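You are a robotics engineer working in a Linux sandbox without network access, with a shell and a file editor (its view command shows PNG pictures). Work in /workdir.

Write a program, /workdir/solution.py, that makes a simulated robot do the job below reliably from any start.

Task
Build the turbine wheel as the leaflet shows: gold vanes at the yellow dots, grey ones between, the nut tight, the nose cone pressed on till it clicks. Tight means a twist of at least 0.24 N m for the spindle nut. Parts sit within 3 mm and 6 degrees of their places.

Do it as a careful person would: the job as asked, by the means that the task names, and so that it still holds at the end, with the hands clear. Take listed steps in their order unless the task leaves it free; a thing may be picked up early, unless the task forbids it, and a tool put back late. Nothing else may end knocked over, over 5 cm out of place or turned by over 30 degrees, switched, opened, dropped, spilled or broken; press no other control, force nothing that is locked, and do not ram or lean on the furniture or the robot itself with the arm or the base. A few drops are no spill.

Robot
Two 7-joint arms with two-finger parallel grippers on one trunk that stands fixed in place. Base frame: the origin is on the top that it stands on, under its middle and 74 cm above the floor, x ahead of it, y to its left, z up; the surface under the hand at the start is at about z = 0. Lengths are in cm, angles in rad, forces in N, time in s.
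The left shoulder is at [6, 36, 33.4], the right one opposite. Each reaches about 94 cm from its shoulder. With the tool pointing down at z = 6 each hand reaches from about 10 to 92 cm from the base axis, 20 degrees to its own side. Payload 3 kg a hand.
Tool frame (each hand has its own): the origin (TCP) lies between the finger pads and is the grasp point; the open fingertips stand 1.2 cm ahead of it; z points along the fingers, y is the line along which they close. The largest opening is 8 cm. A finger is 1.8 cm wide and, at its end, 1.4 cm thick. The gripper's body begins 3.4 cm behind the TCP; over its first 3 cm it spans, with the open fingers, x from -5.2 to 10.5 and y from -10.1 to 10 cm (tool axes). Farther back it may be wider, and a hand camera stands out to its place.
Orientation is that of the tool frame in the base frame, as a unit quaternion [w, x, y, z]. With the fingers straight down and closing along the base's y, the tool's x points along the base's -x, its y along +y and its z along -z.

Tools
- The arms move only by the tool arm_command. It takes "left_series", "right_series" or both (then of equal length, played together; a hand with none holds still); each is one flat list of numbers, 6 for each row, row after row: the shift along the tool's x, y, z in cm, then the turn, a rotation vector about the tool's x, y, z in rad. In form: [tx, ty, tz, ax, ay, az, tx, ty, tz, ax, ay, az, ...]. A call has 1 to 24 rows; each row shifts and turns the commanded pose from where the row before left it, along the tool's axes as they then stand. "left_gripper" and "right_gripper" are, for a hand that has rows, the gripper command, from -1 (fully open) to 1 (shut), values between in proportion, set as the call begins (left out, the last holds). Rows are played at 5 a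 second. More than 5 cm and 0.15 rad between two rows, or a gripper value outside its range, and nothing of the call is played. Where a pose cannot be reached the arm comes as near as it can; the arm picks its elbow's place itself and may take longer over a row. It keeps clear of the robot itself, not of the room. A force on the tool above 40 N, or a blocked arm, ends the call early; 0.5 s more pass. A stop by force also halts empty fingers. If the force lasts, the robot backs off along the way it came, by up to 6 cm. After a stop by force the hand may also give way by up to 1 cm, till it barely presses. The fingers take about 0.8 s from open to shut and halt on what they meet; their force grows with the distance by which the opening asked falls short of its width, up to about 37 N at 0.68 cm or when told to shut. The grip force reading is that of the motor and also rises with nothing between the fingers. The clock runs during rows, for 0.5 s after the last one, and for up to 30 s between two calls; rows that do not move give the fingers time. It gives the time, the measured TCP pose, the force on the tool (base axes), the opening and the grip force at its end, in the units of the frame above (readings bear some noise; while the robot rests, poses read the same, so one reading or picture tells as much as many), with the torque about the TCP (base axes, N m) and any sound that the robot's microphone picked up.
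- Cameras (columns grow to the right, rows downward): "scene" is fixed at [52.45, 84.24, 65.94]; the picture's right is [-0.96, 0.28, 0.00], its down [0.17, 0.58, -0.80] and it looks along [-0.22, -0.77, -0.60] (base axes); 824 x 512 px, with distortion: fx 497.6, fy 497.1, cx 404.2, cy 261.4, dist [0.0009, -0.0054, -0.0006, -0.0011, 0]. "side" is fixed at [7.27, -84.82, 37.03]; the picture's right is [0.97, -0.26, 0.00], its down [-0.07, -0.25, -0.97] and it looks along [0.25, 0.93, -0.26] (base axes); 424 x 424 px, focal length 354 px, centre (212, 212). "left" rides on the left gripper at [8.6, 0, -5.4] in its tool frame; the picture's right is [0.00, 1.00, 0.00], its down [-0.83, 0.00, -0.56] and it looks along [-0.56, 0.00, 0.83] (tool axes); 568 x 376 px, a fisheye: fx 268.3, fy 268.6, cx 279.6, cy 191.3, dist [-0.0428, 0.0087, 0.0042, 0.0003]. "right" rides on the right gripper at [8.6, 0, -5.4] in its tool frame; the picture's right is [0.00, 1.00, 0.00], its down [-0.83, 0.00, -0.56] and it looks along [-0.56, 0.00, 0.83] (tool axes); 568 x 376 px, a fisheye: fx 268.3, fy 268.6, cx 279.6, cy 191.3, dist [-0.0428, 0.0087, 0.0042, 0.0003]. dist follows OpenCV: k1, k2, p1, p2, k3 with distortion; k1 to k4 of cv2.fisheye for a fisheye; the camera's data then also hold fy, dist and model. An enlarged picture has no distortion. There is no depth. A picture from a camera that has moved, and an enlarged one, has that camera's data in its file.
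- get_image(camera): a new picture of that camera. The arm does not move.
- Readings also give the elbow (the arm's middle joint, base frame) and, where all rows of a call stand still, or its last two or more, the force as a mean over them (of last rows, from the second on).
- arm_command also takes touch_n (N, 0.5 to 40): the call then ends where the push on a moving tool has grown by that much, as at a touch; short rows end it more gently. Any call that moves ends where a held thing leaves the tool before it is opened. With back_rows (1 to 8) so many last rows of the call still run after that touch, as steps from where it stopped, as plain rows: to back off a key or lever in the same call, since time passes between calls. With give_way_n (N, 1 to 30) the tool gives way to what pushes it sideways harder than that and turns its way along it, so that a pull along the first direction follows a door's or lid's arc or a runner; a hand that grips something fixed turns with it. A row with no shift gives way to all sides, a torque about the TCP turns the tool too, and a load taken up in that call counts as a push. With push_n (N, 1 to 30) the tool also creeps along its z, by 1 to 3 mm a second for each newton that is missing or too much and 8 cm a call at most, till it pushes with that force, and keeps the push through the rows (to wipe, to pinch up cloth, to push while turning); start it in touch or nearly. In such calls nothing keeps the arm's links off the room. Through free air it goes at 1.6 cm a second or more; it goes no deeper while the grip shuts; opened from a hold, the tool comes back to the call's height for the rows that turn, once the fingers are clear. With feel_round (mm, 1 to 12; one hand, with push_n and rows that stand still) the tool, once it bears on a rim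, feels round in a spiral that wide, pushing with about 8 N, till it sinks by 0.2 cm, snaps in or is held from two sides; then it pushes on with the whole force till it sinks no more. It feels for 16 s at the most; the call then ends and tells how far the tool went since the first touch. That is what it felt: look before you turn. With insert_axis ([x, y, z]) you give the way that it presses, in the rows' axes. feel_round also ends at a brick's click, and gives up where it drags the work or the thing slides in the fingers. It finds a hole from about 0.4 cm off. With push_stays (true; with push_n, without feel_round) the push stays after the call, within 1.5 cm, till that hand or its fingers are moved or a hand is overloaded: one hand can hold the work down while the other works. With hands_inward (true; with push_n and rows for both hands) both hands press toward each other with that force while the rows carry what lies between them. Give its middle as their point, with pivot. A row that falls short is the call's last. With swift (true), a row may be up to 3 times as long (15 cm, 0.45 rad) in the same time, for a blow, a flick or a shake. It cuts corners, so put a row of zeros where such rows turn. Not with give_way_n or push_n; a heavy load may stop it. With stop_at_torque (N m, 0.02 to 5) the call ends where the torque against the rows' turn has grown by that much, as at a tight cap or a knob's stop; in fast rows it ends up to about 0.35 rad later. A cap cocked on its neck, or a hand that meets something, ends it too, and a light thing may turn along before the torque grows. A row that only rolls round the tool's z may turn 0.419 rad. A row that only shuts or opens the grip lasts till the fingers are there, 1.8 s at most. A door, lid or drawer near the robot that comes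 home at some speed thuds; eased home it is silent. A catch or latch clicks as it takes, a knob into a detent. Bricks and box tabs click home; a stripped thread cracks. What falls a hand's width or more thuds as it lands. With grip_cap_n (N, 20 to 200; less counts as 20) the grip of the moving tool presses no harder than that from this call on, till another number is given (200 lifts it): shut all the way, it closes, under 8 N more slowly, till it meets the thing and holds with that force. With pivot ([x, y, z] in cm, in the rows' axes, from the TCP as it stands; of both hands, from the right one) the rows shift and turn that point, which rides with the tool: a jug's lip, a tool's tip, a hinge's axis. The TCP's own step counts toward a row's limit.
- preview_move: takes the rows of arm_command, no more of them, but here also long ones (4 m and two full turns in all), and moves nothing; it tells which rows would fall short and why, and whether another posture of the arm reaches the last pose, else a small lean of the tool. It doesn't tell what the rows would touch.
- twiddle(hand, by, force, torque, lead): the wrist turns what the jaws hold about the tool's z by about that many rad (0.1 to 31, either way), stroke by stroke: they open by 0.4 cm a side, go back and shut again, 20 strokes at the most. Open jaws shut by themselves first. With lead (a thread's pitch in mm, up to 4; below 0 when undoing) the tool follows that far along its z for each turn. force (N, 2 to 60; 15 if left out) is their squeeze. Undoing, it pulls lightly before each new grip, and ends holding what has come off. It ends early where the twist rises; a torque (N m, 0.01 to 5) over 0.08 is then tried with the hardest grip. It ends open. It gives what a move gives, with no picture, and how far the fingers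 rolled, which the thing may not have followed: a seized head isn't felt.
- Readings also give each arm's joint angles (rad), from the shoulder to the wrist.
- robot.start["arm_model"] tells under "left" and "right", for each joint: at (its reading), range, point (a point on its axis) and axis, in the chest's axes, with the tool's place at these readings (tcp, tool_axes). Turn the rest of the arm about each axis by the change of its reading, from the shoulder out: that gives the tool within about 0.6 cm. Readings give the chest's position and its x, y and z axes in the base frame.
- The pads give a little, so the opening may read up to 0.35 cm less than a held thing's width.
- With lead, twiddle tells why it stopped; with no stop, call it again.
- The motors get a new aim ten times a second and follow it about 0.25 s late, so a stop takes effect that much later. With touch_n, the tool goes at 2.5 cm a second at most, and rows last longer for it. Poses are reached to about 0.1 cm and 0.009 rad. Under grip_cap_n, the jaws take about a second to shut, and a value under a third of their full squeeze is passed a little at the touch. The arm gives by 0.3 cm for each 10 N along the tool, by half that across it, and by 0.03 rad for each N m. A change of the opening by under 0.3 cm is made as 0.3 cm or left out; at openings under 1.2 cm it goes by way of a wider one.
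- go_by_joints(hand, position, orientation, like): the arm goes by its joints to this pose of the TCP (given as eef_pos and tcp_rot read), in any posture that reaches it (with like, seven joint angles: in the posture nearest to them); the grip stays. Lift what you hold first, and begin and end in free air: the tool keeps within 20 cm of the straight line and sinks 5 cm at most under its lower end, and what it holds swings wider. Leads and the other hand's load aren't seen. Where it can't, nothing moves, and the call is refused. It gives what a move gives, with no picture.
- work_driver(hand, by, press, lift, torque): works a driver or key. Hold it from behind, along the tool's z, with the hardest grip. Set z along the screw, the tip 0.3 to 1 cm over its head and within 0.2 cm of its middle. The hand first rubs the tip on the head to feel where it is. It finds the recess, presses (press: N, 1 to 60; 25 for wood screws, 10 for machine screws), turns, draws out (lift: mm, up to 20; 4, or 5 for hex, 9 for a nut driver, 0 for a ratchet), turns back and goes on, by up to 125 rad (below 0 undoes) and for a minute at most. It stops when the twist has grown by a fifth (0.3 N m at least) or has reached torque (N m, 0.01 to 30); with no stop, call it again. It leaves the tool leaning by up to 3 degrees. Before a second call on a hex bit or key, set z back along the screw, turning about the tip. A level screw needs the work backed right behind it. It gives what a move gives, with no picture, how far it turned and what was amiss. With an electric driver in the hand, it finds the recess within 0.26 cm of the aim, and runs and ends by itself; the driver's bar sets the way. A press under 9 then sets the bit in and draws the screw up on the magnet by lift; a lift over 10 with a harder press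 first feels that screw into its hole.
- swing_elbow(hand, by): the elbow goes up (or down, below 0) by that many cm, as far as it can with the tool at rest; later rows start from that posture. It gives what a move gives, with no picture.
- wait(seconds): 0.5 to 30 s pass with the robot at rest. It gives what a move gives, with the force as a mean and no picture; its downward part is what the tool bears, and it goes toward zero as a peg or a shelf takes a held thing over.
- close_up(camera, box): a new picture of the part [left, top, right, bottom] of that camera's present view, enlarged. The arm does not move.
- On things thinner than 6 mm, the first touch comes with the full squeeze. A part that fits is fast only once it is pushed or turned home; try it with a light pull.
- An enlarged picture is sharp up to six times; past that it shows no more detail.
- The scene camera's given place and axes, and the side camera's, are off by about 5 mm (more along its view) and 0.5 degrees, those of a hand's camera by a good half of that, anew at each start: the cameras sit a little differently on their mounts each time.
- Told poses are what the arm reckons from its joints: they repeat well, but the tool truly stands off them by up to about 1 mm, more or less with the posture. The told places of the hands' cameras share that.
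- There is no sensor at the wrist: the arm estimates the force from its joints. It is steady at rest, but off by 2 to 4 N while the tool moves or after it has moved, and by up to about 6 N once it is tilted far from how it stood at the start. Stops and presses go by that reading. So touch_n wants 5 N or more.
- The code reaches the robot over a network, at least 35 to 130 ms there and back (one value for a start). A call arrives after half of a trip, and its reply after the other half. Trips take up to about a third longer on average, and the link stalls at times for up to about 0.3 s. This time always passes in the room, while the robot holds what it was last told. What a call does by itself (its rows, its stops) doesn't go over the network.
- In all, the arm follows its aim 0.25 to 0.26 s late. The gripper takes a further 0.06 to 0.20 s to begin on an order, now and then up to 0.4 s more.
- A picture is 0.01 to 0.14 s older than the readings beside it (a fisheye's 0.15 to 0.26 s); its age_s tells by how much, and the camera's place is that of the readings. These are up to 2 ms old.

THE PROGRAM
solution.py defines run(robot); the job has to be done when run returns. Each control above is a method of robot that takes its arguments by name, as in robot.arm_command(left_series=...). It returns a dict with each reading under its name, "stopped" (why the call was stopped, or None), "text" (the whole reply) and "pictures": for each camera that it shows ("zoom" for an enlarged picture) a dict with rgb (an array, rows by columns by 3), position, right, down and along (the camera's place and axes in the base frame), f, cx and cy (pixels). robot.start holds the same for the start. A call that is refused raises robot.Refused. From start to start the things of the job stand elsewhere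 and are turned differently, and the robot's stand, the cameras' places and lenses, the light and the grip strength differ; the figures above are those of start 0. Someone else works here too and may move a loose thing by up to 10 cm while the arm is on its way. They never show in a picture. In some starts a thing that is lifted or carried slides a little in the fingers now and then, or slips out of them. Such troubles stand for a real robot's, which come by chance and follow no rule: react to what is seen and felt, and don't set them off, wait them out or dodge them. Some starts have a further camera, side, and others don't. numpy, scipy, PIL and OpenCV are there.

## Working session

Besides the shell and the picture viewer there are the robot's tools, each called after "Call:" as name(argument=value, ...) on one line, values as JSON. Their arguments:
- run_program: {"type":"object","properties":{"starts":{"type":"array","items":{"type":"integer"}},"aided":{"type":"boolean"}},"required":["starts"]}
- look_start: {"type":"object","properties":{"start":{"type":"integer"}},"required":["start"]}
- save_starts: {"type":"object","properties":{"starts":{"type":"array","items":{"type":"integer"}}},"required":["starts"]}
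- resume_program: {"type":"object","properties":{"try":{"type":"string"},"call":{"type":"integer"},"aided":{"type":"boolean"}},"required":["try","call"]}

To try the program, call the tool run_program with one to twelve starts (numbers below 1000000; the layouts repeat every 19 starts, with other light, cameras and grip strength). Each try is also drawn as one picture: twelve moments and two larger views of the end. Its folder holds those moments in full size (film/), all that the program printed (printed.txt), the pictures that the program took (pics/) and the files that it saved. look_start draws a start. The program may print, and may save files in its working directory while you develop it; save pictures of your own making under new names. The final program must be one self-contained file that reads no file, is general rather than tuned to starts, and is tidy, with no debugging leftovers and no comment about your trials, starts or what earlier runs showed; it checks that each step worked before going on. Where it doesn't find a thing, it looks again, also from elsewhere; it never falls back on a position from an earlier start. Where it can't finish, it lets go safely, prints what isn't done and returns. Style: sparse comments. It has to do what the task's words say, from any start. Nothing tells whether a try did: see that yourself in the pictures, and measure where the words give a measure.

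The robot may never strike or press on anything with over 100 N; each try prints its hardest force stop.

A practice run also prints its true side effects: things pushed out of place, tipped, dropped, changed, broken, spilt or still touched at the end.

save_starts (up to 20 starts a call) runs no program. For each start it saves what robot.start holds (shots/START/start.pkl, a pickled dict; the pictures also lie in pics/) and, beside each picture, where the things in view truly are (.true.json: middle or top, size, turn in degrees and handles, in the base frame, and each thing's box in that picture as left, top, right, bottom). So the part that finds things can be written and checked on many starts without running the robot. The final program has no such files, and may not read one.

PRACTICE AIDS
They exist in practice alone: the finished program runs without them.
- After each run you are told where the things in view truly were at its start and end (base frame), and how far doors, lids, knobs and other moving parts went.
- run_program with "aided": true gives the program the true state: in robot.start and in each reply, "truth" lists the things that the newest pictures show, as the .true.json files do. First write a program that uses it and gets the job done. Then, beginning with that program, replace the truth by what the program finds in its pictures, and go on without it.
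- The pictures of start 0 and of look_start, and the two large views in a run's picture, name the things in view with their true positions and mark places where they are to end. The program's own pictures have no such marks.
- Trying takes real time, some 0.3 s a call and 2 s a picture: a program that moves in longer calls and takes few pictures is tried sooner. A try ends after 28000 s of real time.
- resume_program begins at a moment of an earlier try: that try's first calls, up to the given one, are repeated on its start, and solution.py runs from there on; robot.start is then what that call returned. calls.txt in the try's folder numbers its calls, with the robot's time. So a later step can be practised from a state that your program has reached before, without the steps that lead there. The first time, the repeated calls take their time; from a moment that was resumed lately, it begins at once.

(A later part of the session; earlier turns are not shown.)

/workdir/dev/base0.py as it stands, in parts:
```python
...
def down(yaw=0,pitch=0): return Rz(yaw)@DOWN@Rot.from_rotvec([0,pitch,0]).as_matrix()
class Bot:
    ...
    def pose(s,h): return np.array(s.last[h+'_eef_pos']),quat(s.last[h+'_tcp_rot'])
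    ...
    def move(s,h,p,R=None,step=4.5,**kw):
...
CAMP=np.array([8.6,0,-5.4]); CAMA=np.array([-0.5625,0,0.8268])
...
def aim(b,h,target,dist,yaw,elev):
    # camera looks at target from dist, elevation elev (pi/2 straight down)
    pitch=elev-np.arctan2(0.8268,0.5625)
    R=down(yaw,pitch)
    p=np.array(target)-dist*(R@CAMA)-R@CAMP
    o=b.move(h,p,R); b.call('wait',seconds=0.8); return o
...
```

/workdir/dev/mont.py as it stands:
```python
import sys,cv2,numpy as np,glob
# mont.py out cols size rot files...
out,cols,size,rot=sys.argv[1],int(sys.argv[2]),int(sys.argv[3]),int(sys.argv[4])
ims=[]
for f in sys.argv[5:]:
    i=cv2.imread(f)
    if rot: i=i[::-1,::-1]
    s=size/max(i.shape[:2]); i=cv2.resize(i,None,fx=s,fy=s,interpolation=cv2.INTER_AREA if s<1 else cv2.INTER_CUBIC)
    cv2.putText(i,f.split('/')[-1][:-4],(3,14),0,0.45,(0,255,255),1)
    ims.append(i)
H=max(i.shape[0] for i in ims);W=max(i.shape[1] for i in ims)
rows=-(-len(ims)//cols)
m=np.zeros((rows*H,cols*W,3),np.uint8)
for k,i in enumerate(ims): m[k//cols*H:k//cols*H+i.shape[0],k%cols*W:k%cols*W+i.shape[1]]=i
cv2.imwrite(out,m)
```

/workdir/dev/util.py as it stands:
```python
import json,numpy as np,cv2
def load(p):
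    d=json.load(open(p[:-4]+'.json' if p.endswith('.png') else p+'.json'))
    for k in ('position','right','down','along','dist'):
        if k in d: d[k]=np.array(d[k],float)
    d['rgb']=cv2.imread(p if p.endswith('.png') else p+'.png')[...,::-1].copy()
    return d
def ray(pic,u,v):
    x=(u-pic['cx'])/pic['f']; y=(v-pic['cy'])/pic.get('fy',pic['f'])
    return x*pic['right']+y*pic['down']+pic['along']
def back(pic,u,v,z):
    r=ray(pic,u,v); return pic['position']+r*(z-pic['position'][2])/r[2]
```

View /workdir/dev/a.png

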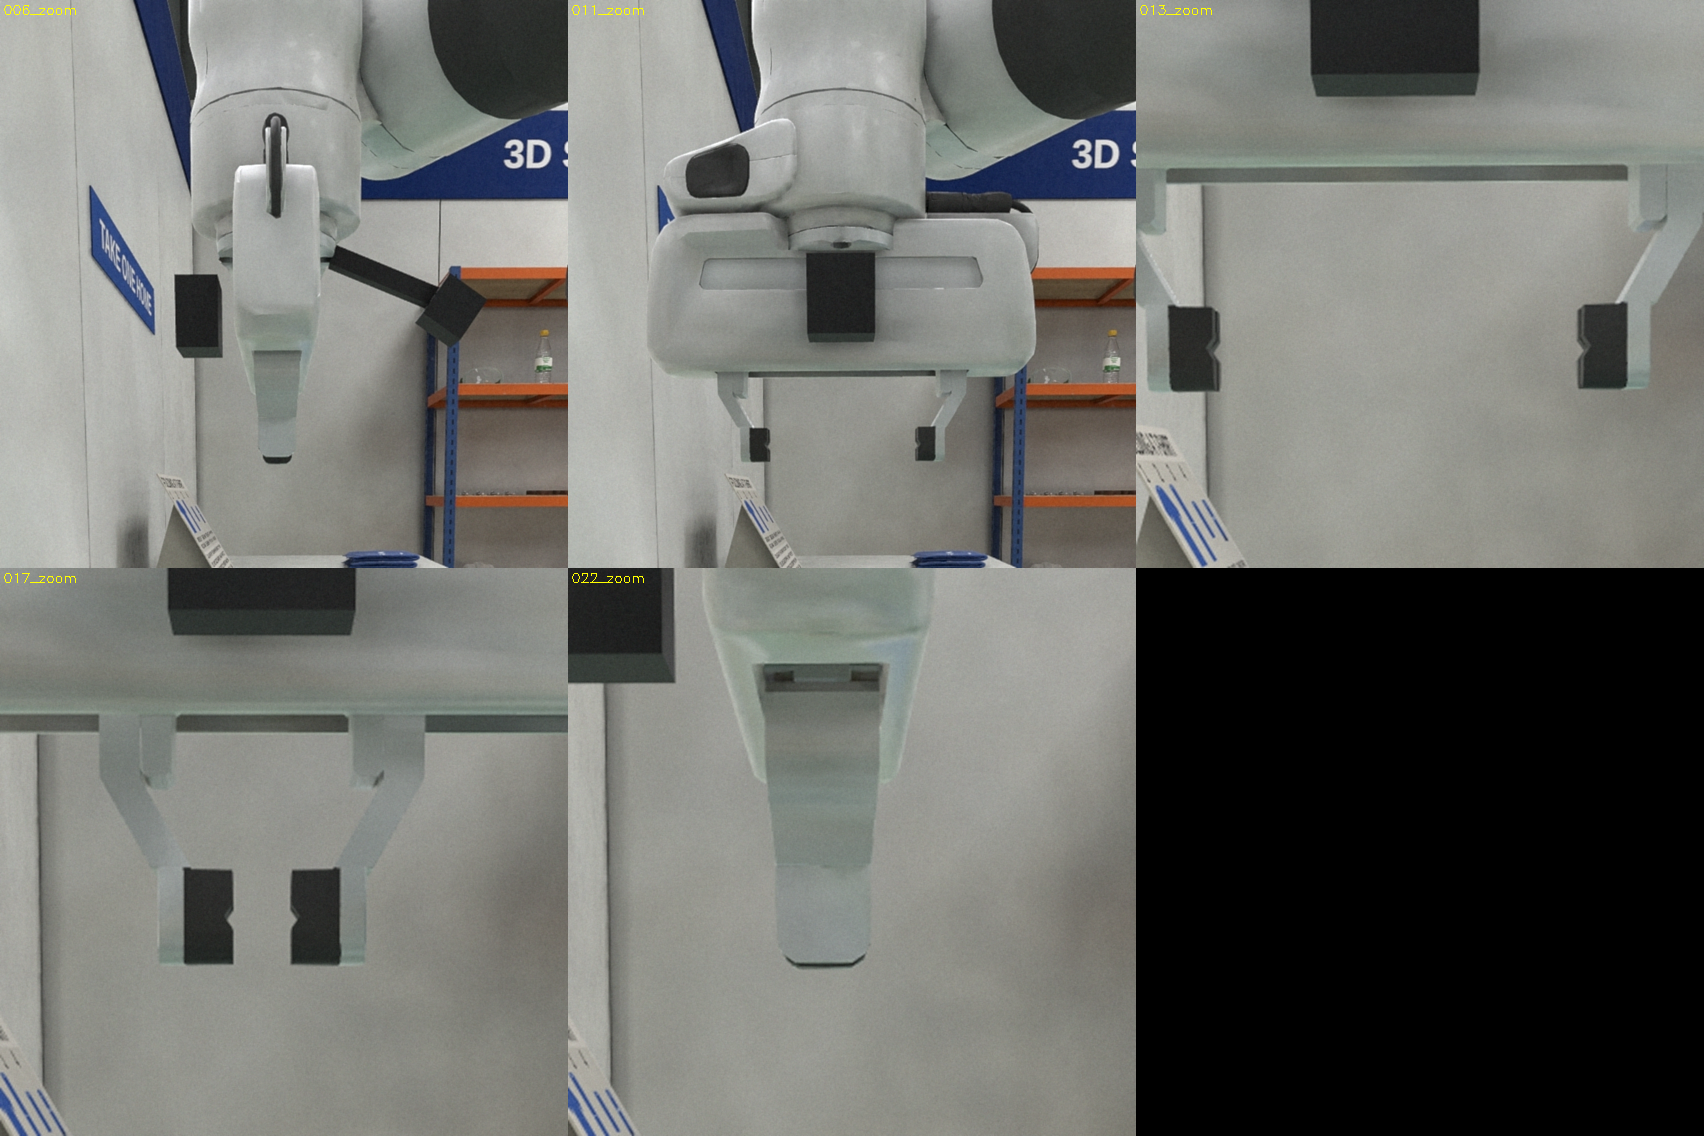

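```bash
cd /workdir; cat >> dev/util.py <<'EOF'
def backp(pic,u,v,p0,n):
    r=ray(pic,u,v); n=np.array(n,float); return pic['position']+r*((np.array(p0)-pic['position'])@n)/(r@n)
def ortho(pic,p0,ex,ey,half,res=0.01):
    """resample picture on plane through p0 with axes ex (right), ey (up)"""
    g=np.arange(-half,half+1e-9,res); X,Y=np.meshgrid(g,-g)
    P=np.array(p0,float)+X[...,None]*np.array(ex,float)+Y[...,None]*np.array(ey,float)
    d=P-pic['position']; z=d@pic['along']
    u=pic['cx']+pic['f']*(d@pic['right'])/z; v=pic['cy']+pic.get('fy',pic['f'])*(d@pic['down'])/z
    return cv2.remap(pic['rgb'],u.astype(np.float32),v.astype(np.float32),cv2.INTER_CUBIC)
def grid(im,half,res,step=1.0):
    im=np.ascontiguousarray(im[...,::-1]); n=im.shape[0]; o=im.copy()
    for t in np.arange(-np.floor(half/step)*step,half+1e-9,step):
        k=int(round((t+half)/res))
        cv2.line(o,(k,0),(k,n),(0,0,255),1); cv2.line(o,(0,k),(n,k),(0,0,255),1)
    im=cv2.addWeighted(im,0.7,o,0.3,0)
    for t in np.arange(-np.floor(half/step)*step,half+1e-9,step):
        k=int(round((t+half)/res))
        cv2.putText(im,f'{t:g}',(k+2,12),0,0.4,(255,255,0),1); cv2.putText(im,f'{-t:g}',(2,k-2),0,0.4,(255,255,0),1)
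    return im
EOF
python3 -c "
import sys; sys.path.insert(0,'dev')
from util import *
np.set_printoptions(precision=2,suppress=True)
p=load('runs/005_start0/pics/006_zoom')
T=np.array([45,-8,25.])
f=lambda u,v,dy: backp(p,567-u,567-v,T+[0,dy,0],[0,1,0])-T
print('box',f(176,347,1.7),f(218,347,1.7),f(176,275,1.7))
print('cam',f(452,346,1.2),f(486,300,1.2),f(416,322,1.2),f(452,270,1.2), f(332,262,0.5))
print('wrist',f(192,215,0),f(360,215,0),'hand',f(234,300,9),f(320,300,9),f(243,345,9.5),f(308,345,9.5),'tip',f(260,458,5.4),f(293,458,5.4))
p=load('runs/005_start0/pics/011_zoom')
f=lambda u,v,dy: backp(p,567-(u-568),567-v,T+[0,dy,0],[0,1,0])-T
print('box',f(807,332,5.2),f(875,332,5.2),'hand',f(648,340,0),f(1036,340,0),f(670,373,1.4),f(1010,373,1.4),'knob',f(665,200,2),'fing',f(718,390,1),f(965,390,1))
p=load('runs/005_start0/pics/017_zoom')
f=lambda u,v,dy: backp(p,567-(u),567-(v-568),T+[0,dy,0],[0,1,0])-T
for u,v in [(233,963),(291,963),(159,963),(365,963),(233,870),(159,868),(100,775),(424,775),(176,785),(352,785),(100,715),(229,917)]: print(u,v,f(u,v,0.9))
"

```

```text
box [5.41 1.7  4.56] [3.24 1.7  4.56] [5.35 1.7  8.14]
cam [-8.96  1.2   4.67] [-10.67   1.2    6.99] [-7.05  1.2   5.89] [-8.87  1.2   8.49] [-2.71  0.5   9.1 ]
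wrist [ 4.66  0.   11.63] [-4.2   0.   11.61] hand [1.99 9.   5.15] [-1.64  9.    5.14] [1.6  9.5  3.21] [-1.12  9.5   3.21] tip [ 1.01  5.4  -1.28] [-0.57  5.4  -1.28]
box [1.99 5.2  4.6 ] [-1.22  5.2   4.59] hand [10.8   0.    5.25] [-10.06   0.     5.2 ] [9.35 1.4  3.3 ] [-8.42  1.4   3.26] knob [ 9.22  2.   11.67] fing [6.93 1.   2.48] [-6.14  1.    2.45]
233 963 [ 0.83  0.9  -1.15]
291 963 [-0.3   0.9  -1.16]
159 963 [ 2.28  0.9  -1.15]
365 963 [-1.74  0.9  -1.16]
233 870 [0.83 0.9  0.63]
159 868 [2.26 0.9  0.67]
100 775 [3.38 0.9  2.43]
424 775 [-2.87  0.9   2.42]
176 785 [1.92 0.9  2.24]
352 785 [-1.48  0.9   2.23]
100 715 [3.37 0.9  3.56]
229 917 [ 0.91  0.9  -0.27]
```

```bash
cd /workdir; python3 -c "
import sys; sys.path.insert(0,'dev')
from util import *
R='runs/004_start0/pics/'
a=grid(ortho(load(R+'007_zoom'),[47.7,18.6,2.5],[1,0,0],[0,1,0],6,0.0125),6,0.0125)
t=np.radians(54); ex=[np.cos(t),np.sin(t),0]; ey=[-np.sin(t),np.cos(t),0]
b=grid(ortho(load(R+'046_zoom'),[35,28.6,2.2],ex,ey,3,0.00625),3,0.00625,0.5)
cv2.imwrite('dev/a.png',np.hstack([a,b]))
"

```

```text
(no output)
```

View /workdir/dev/a.png

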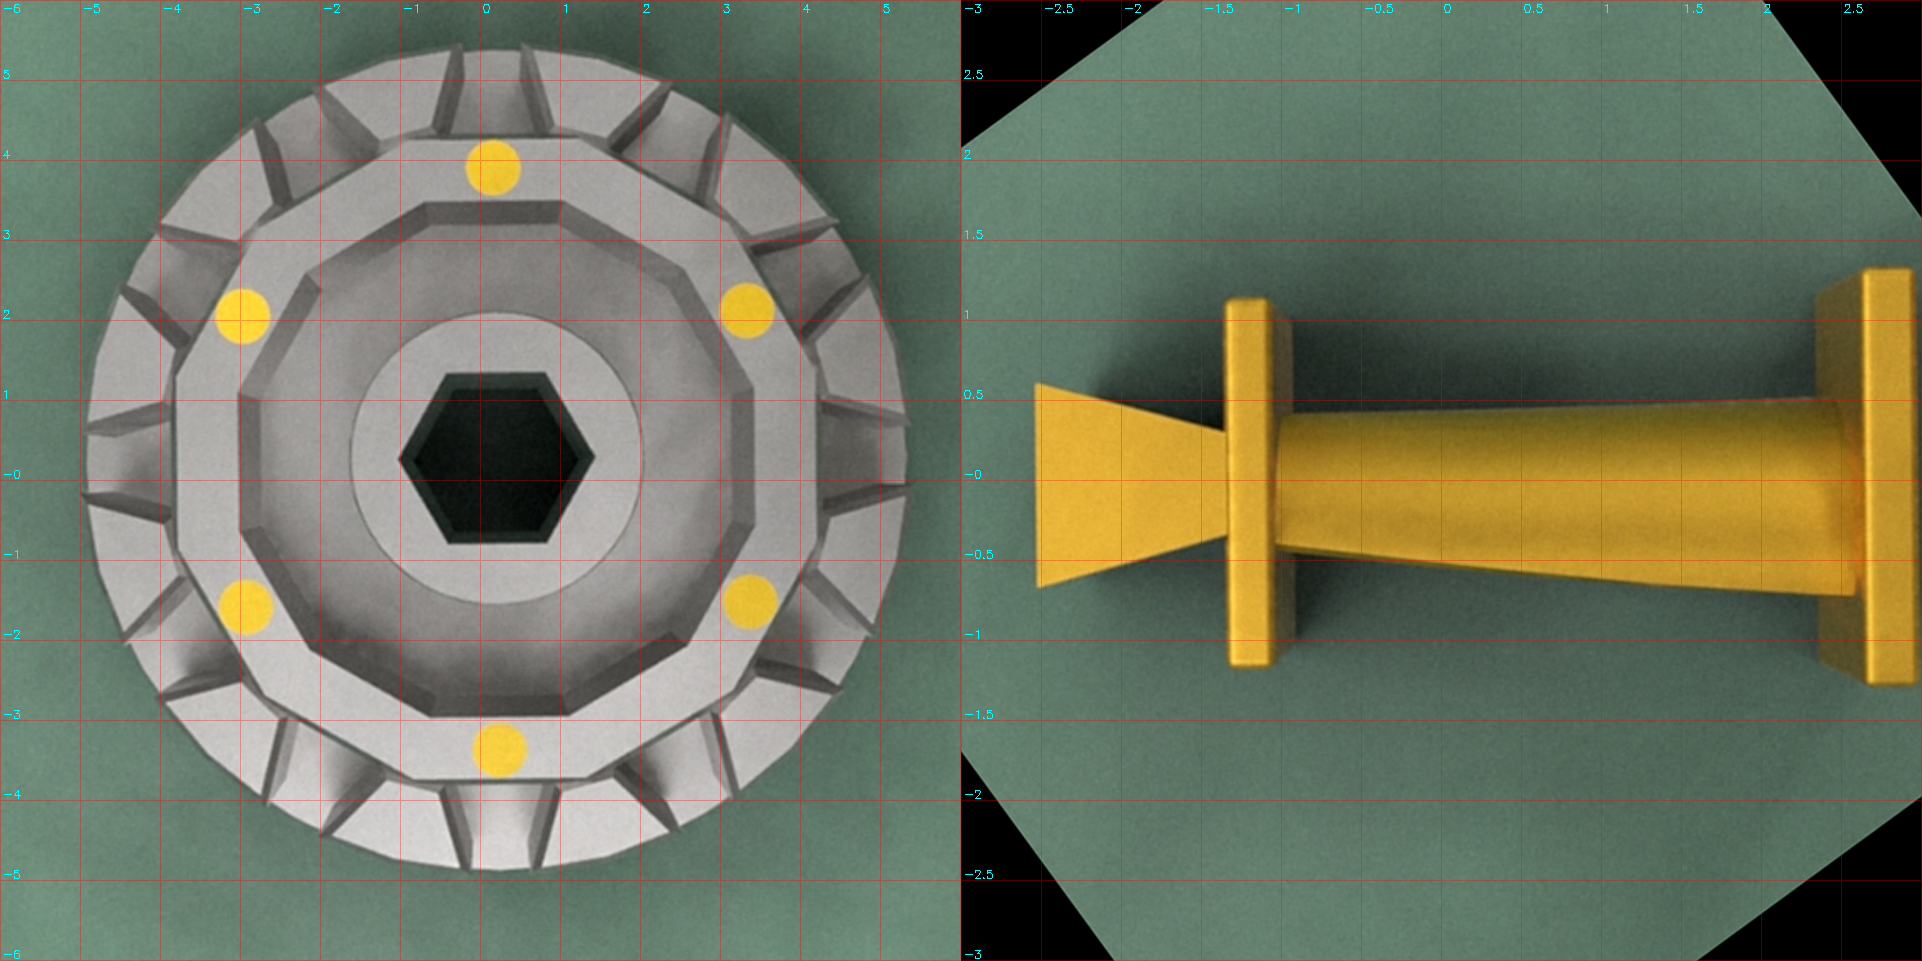

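```bash
cd /workdir; cat dev/base0.py > solution.py; cat >> solution.py <<'EOF'
def run(robot):
    b=Bot(robot)
    H=np.pi/2
    data=[]
    o=b.move('right',[40,-40,38],down())
    def look(name,h,P,dist,yaw,el,rad):
        p,R=b.pose(h)
        if p[2]<20: b.move(h,[p[0],p[1],22])
        pitch=el-np.arctan2(0.8268,0.5625); R=down(yaw,pitch)
        q=np.array(P)-dist*(R@CAMA)-R@CAMP
        b.move(h,[q[0],q[1],max(22,q[2])],R)
        o=aim(b,h,P,dist,yaw,el); print(name,np.round(q-b.pose(h)[0],1),o['stopped'])
        w=268*rad/dist
        z=b.r.close_up(camera=h,box=[int(280-w),int(191-w),int(280+w),int(191+w)])['pictures']['zoom']
        data.append(dict(name=name,hand=h,pic=z,pose=b.pose(h),q=b.last[h+'_joint angles']))
    S=[38.2,0.5,4]
    for yaw,el in [(0,0.97),(-0.8,0.97),(-1.6,0.97),(-2.4,0.97),(-1.6,1.45),(0,1.45),(0.6,1.2)]:
        look('stand','left',S,30,yaw,el,8.5)
    look('spindle','left',[38.2,0.5,8],26,-H,0.3,8)
    look('spindle','left',[38.2,0.5,12],17,-H,0.3,3.5)
    look('cone','left',[39.2,36.7,2],20,-H,0.4,3)
    look('sleeve','left',[45.7,44.4,1],20,-H,0.45,3)
    look('sleeve','left',[45.7,44.4,1],16,-H,1.3,3)
    for yaw,el in [(-H,0.45),(-H,0.97),(-0.8,0.97),(0,1.3),(-2.4,1.2)]:
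        look('disc','left',[47.7,18.6,2],22,yaw,el,6.5)
    look('slot','left',[47.7,23,2],14,-H,0.7,2.5)
    look('slot','left',[47.7,23,2],14,-H,1.5,2.5)
    for yaw,el in [(-2.2,0.5),(-2.2,0.97),(-1.4,0.6),(-0.63,0.97),(-3.0,0.8)]:
        look('gold','left',[35,28.6,1.1],17,yaw,el,3.5)
    b.move('left',[35,40,30],down(-H))
    for yaw,el in [(0,0.97),(0.8,0.97),(1.6,0.97),(2.4,0.97),(1.6,1.45),(0,1.45),(-0.6,1.2)]:
        look('stand','right',S,30,yaw,el,8.5)
    look('cover','right',[47.4,-20.4,1],24,H,0.45,6.5)
    look('cover','right',[47.4,-20.4,1],20,H,1.3,6.5)
    look('nut','right',[28.4,-32.8,1],20,H,0.45,3)
    look('nut','right',[28.4,-32.8,1],16,H,1.3,3)
    for yaw,el in [(1.64,0.5),(1.64,0.97),(0.8,0.8),(2.5,0.7)]:
        look('grey','right',[37.2,-29.1,1.1],17,yaw,el,3.5)
    look('washer','right',[13,-18.9,0.5],18,-H-0.6,0.97,3)
    pickle.dump(data,open('views.pkl','wb'))
EOF
```

```text
(no output)
```

Call:
run_program(starts=[0])

```text
start 0: the program ran to its end; ended at 221 s after 185 calls; force stops 0; side effects: none; picture: runs/006_start0/film.png
truly, at the start (base frame, cm): brass sleeve middle [45.7, 44.4, 0.8], turned -49.0 degrees; turbine disc middle [47.7, 18.6, 2.1], turned 90.0 degrees; gold turbine vane middle [23.7, 4.4, 1.1], turned 67.0 degrees; grey turbine vane middle [24.1, 18.2, 1.1], turned 117.0 degrees; gold turbine vane middle [30.2, 15.6, 1.1], turned 81.0 degrees; grey turbine vane middle [36.1, 14.3, 1.1], turned 101.0 degrees; gold turbine vane middle [35.0, 28.6, 1.1], turned 54.0 degrees; grey turbine vane middle [11.5, 15.5, 1.1], turned 126.0 degrees; gold turbine vane middle [18.1, -10.5, 1.1], turned -117.0 degrees; grey turbine vane middle [25.9, -5.8, 1.1], turned -109.0 degrees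; gold turbine vane middle [47.4, -5.1, 1.1], turned -127.0 degrees; grey turbine vane middle [33.4, -13.5, 1.1], turned -56.0 degrees; gold turbine vane middle [30.4, -24.6, 1.1], turned -128.0 degrees; grey turbine vane middle [37.2, -29.1, 1.1], turned -86.0 degrees; cover plate middle [47.4, -20.4, 1.0], turned -8.0 degrees; thick washer middle [13.0, -18.9, 0.5], turned -145.0 degrees
truly, at the end (base frame, cm): brass sleeve middle [45.7, 44.4, 0.8], turned -49.0 degrees; turbine disc middle [47.7, 18.6, 2.1], turned 90.0 degrees; gold turbine vane middle [23.7, 4.4, 1.1], turned 67.0 degrees; grey turbine vane middle [24.1, 18.2, 1.1], turned 117.0 degrees; gold turbine vane middle [30.2, 15.6, 1.1], turned 81.0 degrees; grey turbine vane middle [36.1, 14.3, 1.1], turned 101.0 degrees; gold turbine vane middle [35.0, 28.6, 1.1], turned 54.0 degrees; grey turbine vane middle [11.5, 15.5, 1.1], turned 126.0 degrees; gold turbine vane middle [18.1, -10.5, 1.1], turned -117.0 degrees; grey turbine vane middle [25.9, -5.8, 1.1], turned -109.0 degrees; gold turbine vane middle [47.4, -5.1, 1.1], turned -127.0 degrees; grey turbine vane middle [33.4, -13.5, 1.1], turned -56.0 degrees; gold turbine vane middle [30.4, -24.6, 1.1], turned -128.0 degrees; grey turbine vane middle [37.2, -29.1, 1.1], turned -86.0 degrees; cover plate middle [47.4, -20.4, 1.0], turned -8.0 degrees; thick washer middle [13.0, -18.9, 0.5], turned -145.0 degrees
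stand [-0.1 -0.   0. ] None
stand [-0.   0.1  0. ] None
stand [-0.  0.  0.] None
stand [-0. -0. -0.] None
stand [-0. -0.  0.] None
stand [ 0.  0. -0.] None
stand [ 0.  0. -0.] None
spindle [ 0.  -0.1 -0.1] None
spindle [-0.  -0.1 -0.1] None
cone [ 0.  -0.1 -0. ] None
sleeve [-0.   0.1 -0. ] None
sleeve [ 0.2  0.  -0. ] None
disc [-0.  0.  0.] None
disc [ 0. -0.  0.] None
disc [-0.  -0.  -0.1] None
disc [ 0.1 -0.  -0. ] None
disc [ 0.1 -0.  -0. ] None
slot [ 0.  -0.1  0. ] None
slot [0.  0.  0.1] None
gold [ 0.  -0.1  0. ] None
gold [0.1 0.  0. ] None
gold [ -0.1   0.  -10.3] None
gold [-0.1  0.   0. ] None
gold [-0. -0. -0.] None
stand [-0.1 -0.   0. ] None
stand [0. 0. 0.] None
stand [0. 0. 0.] None
stand [-0.  0. -0.] None
stand [ 0.  -0.  -0.1] None
stand [ 0.  -0.  -0.1] None
stand [ 0. -0.  0.] None
cover [-0.  0.  0.] None
cover [0. 0. 0.] None
nut [ 0.1  0.  -9.4] None
nut [  0.1   8.6 -13.4] None
grey [-0. -0. -0.] None
grey [-0. -0. -0.] None
grey [-0.1 -0.  -8.5] None
grey [-0.  0. -0.] None
washer [ -9.1   4.7 -12.2] None
```

```bash
cd /workdir; ls runs/006_start0 | head; F=$(ls runs/006_start0/pics/*zoom.png); python3 dev/mont.py dev/a.png 6 320 1 $(echo "$F" | sed -n '2p;8,12p;13,15p;18,24p;32,34p;36,39p;40p')
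```

```text
calls.txt
film
film.png
pics
printed.txt
solution.py
views.pkl
```

View /workdir/dev/a.png

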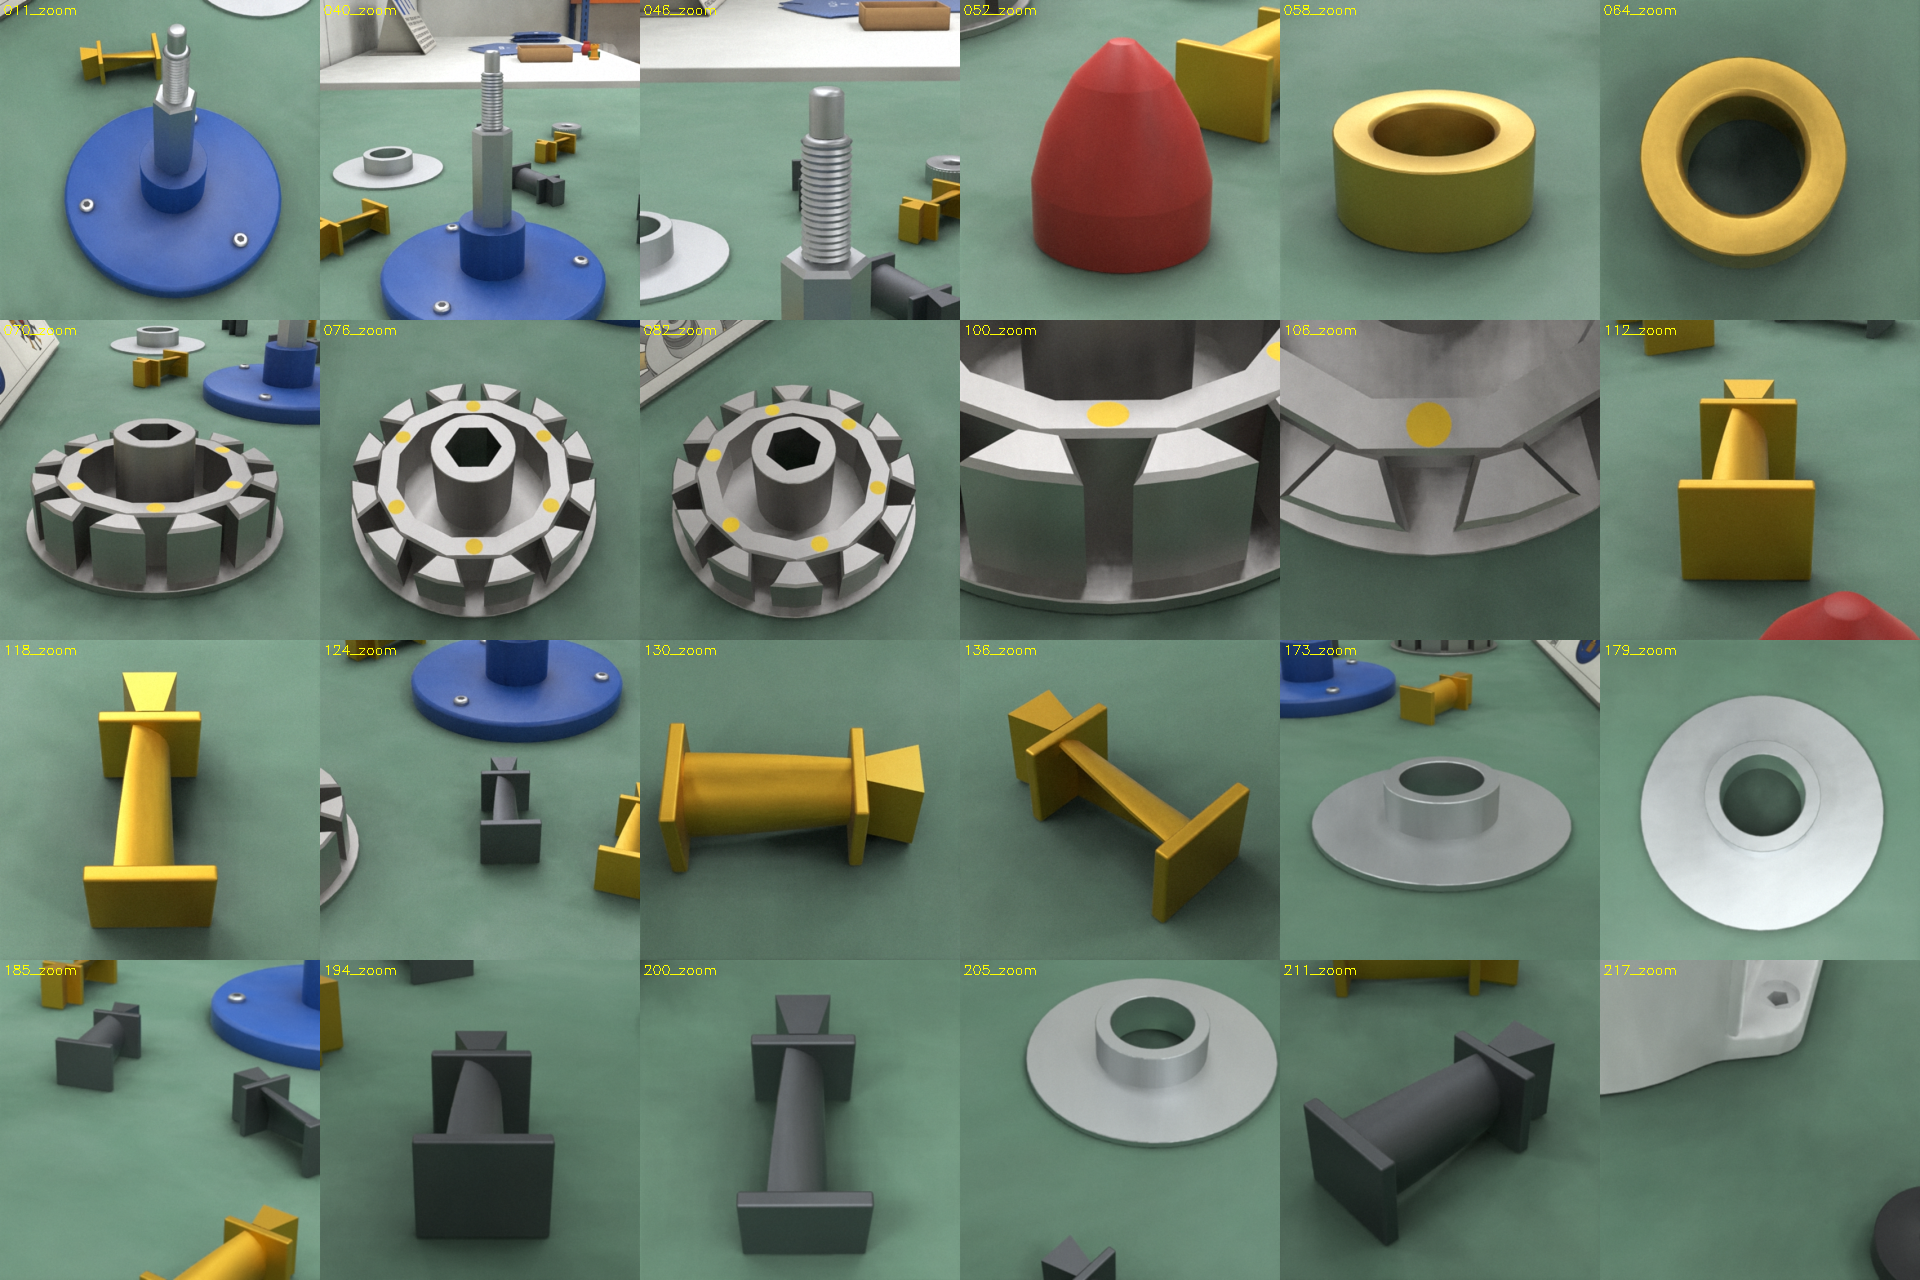

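```bash
cd /workdir; python3 -c "
import sys; sys.path.insert(0,'dev')
from util import *
R='runs/006_start0/pics/'
a=grid(ortho(load(R+'040_zoom'),[38.3,0.4,7],[-1,0,0],[0,0,1],8,0.025),8,0.025)
b=grid(ortho(load(R+'046_zoom'),[38.3,0.4,12],[-1,0,0],[0,0,1],3.2,0.01),3.2,0.01,0.5)
c=grid(ortho(load(R+'052_zoom'),[39.2,36.7,2],[-1,0,0],[0,0,1],3.2,0.01),3.2,0.01,0.5)
cv2.imwrite('dev/a.png',np.hstack([a,b,c]))
"

```

```text
(no output)
```

View /workdir/dev/a.png

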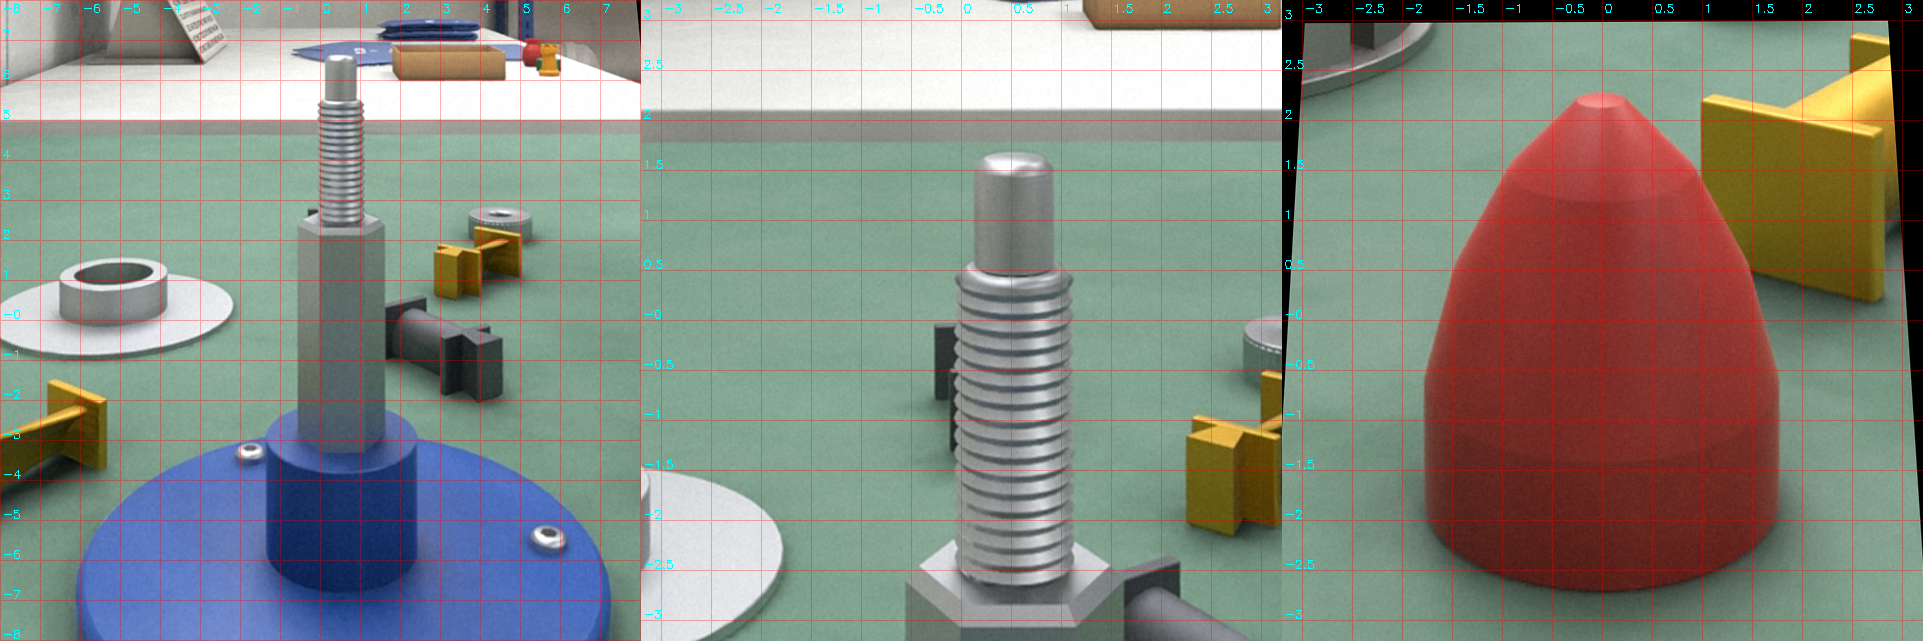

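```bash
cd /workdir; python3 -c "
import pickle,numpy as np
from scipy.spatial.transform import Rotation as Rot
np.set_printoptions(precision=3,suppress=True,linewidth=150)
D=pickle.load(open('runs/006_start0/views.pkl','rb'))
for d in D[:8]+D[24:30]:
    p,R=d['pose']; c=d['pic']
    print(d['name'],d['hand'],R.T@(c['position']-p),R.T@c['along'],R.T@c['right'],c['f'],c['cx'],c['cy'])
for i in (21,33,34,37,39): print(D[i]['name'],D[i]['q'])
for i in range(0,19,3):
    d=pickle.load(open(f'shots/{i}/start.pkl','rb'))
    for h in ('left','right'):
        q=d[h+'_tcp_rot'];R=Rot.from_quat(q[1:]+q[:1]).as_matrix();c=d['pictures'][h]
        print(i,h,R.T@(c['position']-d[h+'_eef_pos']),R.T@c['along'],c['f'],c['cx'],c['cy'],c['dist'])
"

```

```text
stand left [ 8.47  0.03 -5.42] [-0.562  0.001  0.827] [ 0.001  1.    -0.   ] 947.8 284.3 287.1
stand left [ 8.549  0.079 -5.404] [-0.562 -0.     0.827] [0.    1.    0.001] 947.8 284.3 287.1
stand left [ 8.684  0.099 -5.418] [-0.561  0.001  0.828] [ 0.     1.    -0.001] 947.8 284.3 287.1
stand left [ 8.776  0.032 -5.366] [-0.563  0.     0.827] [ 0.     1.    -0.001] 947.8 284.3 287.1
stand left [ 8.649  0.06  -5.398] [-0.562  0.001  0.827] [ 0.001  1.    -0.001] 947.8 284.3 287.1
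stand left [ 8.547  0.032 -5.467] [-0.563  0.001  0.826] [ 0.     1.    -0.001] 947.8 284.3 287.1
stand left [ 8.524 -0.024 -5.444] [-0.564  0.001  0.826] [ 0.     1.    -0.001] 947.8 284.3 287.1
spindle left [ 8.67   0.114 -5.428] [-0.563  0.001  0.827] [ 0.001  1.    -0.001] 856.2 284.2 286.8
stand right [ 8.708  0.017 -5.32 ] [-0.563 -0.001  0.826] [-0.001  1.     0.   ] 947.8 284.3 287.1
stand right [ 8.651  0.042 -5.339] [-0.563  0.     0.827] [0.001 1.    0.001] 947.8 284.3 287.1
stand right [ 8.619  0.057 -5.357] [-0.562 -0.001  0.827] [-0.     1.     0.001] 947.8 284.3 287.1
stand right [ 8.598  0.028 -5.342] [-0.562 -0.001  0.827] [-0.001  1.     0.001] 947.8 284.3 287.1
stand right [ 8.58   0.07  -5.345] [-0.563  0.     0.827] [-0.  1. -0.] 947.8 284.3 287.1
stand right [ 8.664 -0.004 -5.297] [-0.563  0.001  0.827] [ 0.     1.    -0.001] 947.8 284.3 287.1
gold [0.808, -1.133, -1.285, 3.032, -0.929, 0.897, -0.867]
nut [0.401, -1.405, -1.405, 3.033, -0.871, 1.297, -1.389]
nut [0.522, -1.656, -1.288, 3.03, -0.93, 1.522, -1.14]
grey [0.901, -0.876, -1.11, 3.032, -1.023, 0.754, -0.033]
washer [1.581, -1.724, -1.145, 3.033, -1.047, 1.761, -2.049]
0 left [ 8.54  0.04 -5.38] [-0.562  0.001  0.827] 268.3 279.6 191.3 [-0.043  0.009  0.004  0.   ]
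0 right [ 8.71  0.01 -5.31] [-0.563  0.001  0.827] 268.3 279.6 191.3 [-0.043  0.009  0.004  0.   ]
3 left [ 8.551  0.07  -5.353] [-0.564 -0.003  0.826] 268.3 279.6 191.3 [-0.043  0.009  0.004  0.   ]
3 right [ 8.65 -0.01 -5.36] [-0.563 -0.003  0.827] 268.3 279.6 191.3 [-0.043  0.009  0.004  0.   ]
6 left [ 8.53 -0.12 -5.39] [-0.562 -0.001  0.827] 268.3 279.6 191.3 [-0.043  0.009  0.004  0.   ]
6 right [ 8.62  0.05 -5.35] [-0.562 -0.001  0.827] 268.3 279.6 191.3 [-0.043  0.009  0.004  0.   ]
9 left [ 8.71   0.091 -5.39 ] [-0.561 -0.002  0.828] 268.3 279.6 191.3 [-0.043  0.009  0.004  0.   ]
9 right [ 8.6  -0.07 -5.32] [-0.562 -0.002  0.827] 268.3 279.6 191.3 [-0.043  0.009  0.004  0.   ]
12 left [ 8.72 -0.01 -5.41] [-0.564  0.001  0.826] 268.3 279.6 191.3 [-0.043  0.009  0.004  0.   ]
12 right [ 8.569 -0.044 -5.377] [-0.562  0.001  0.827] 268.3 279.6 191.3 [-0.043  0.009  0.004  0.   ]
15 left [ 8.53 -0.03 -5.42] [-0.562  0.001  0.827] 268.3 279.6 191.3 [-0.043  0.009  0.004  0.   ]
15 right [ 8.63  -0.003 -5.35 ] [-0.562  0.001  0.827] 268.3 279.6 191.3 [-0.043  0.009  0.004  0.   ]
18 left [ 8.7   0.   -5.42] [-0.562  0.001  0.827] 268.3 279.6 191.3 [-0.043  0.009  0.004  0.   ]
18 right [ 8.589 -0.03  -5.357] [-0.562  0.001  0.827] 268.3 279.6 191.3 [-0.043  0.009  0.004  0.   ]
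```

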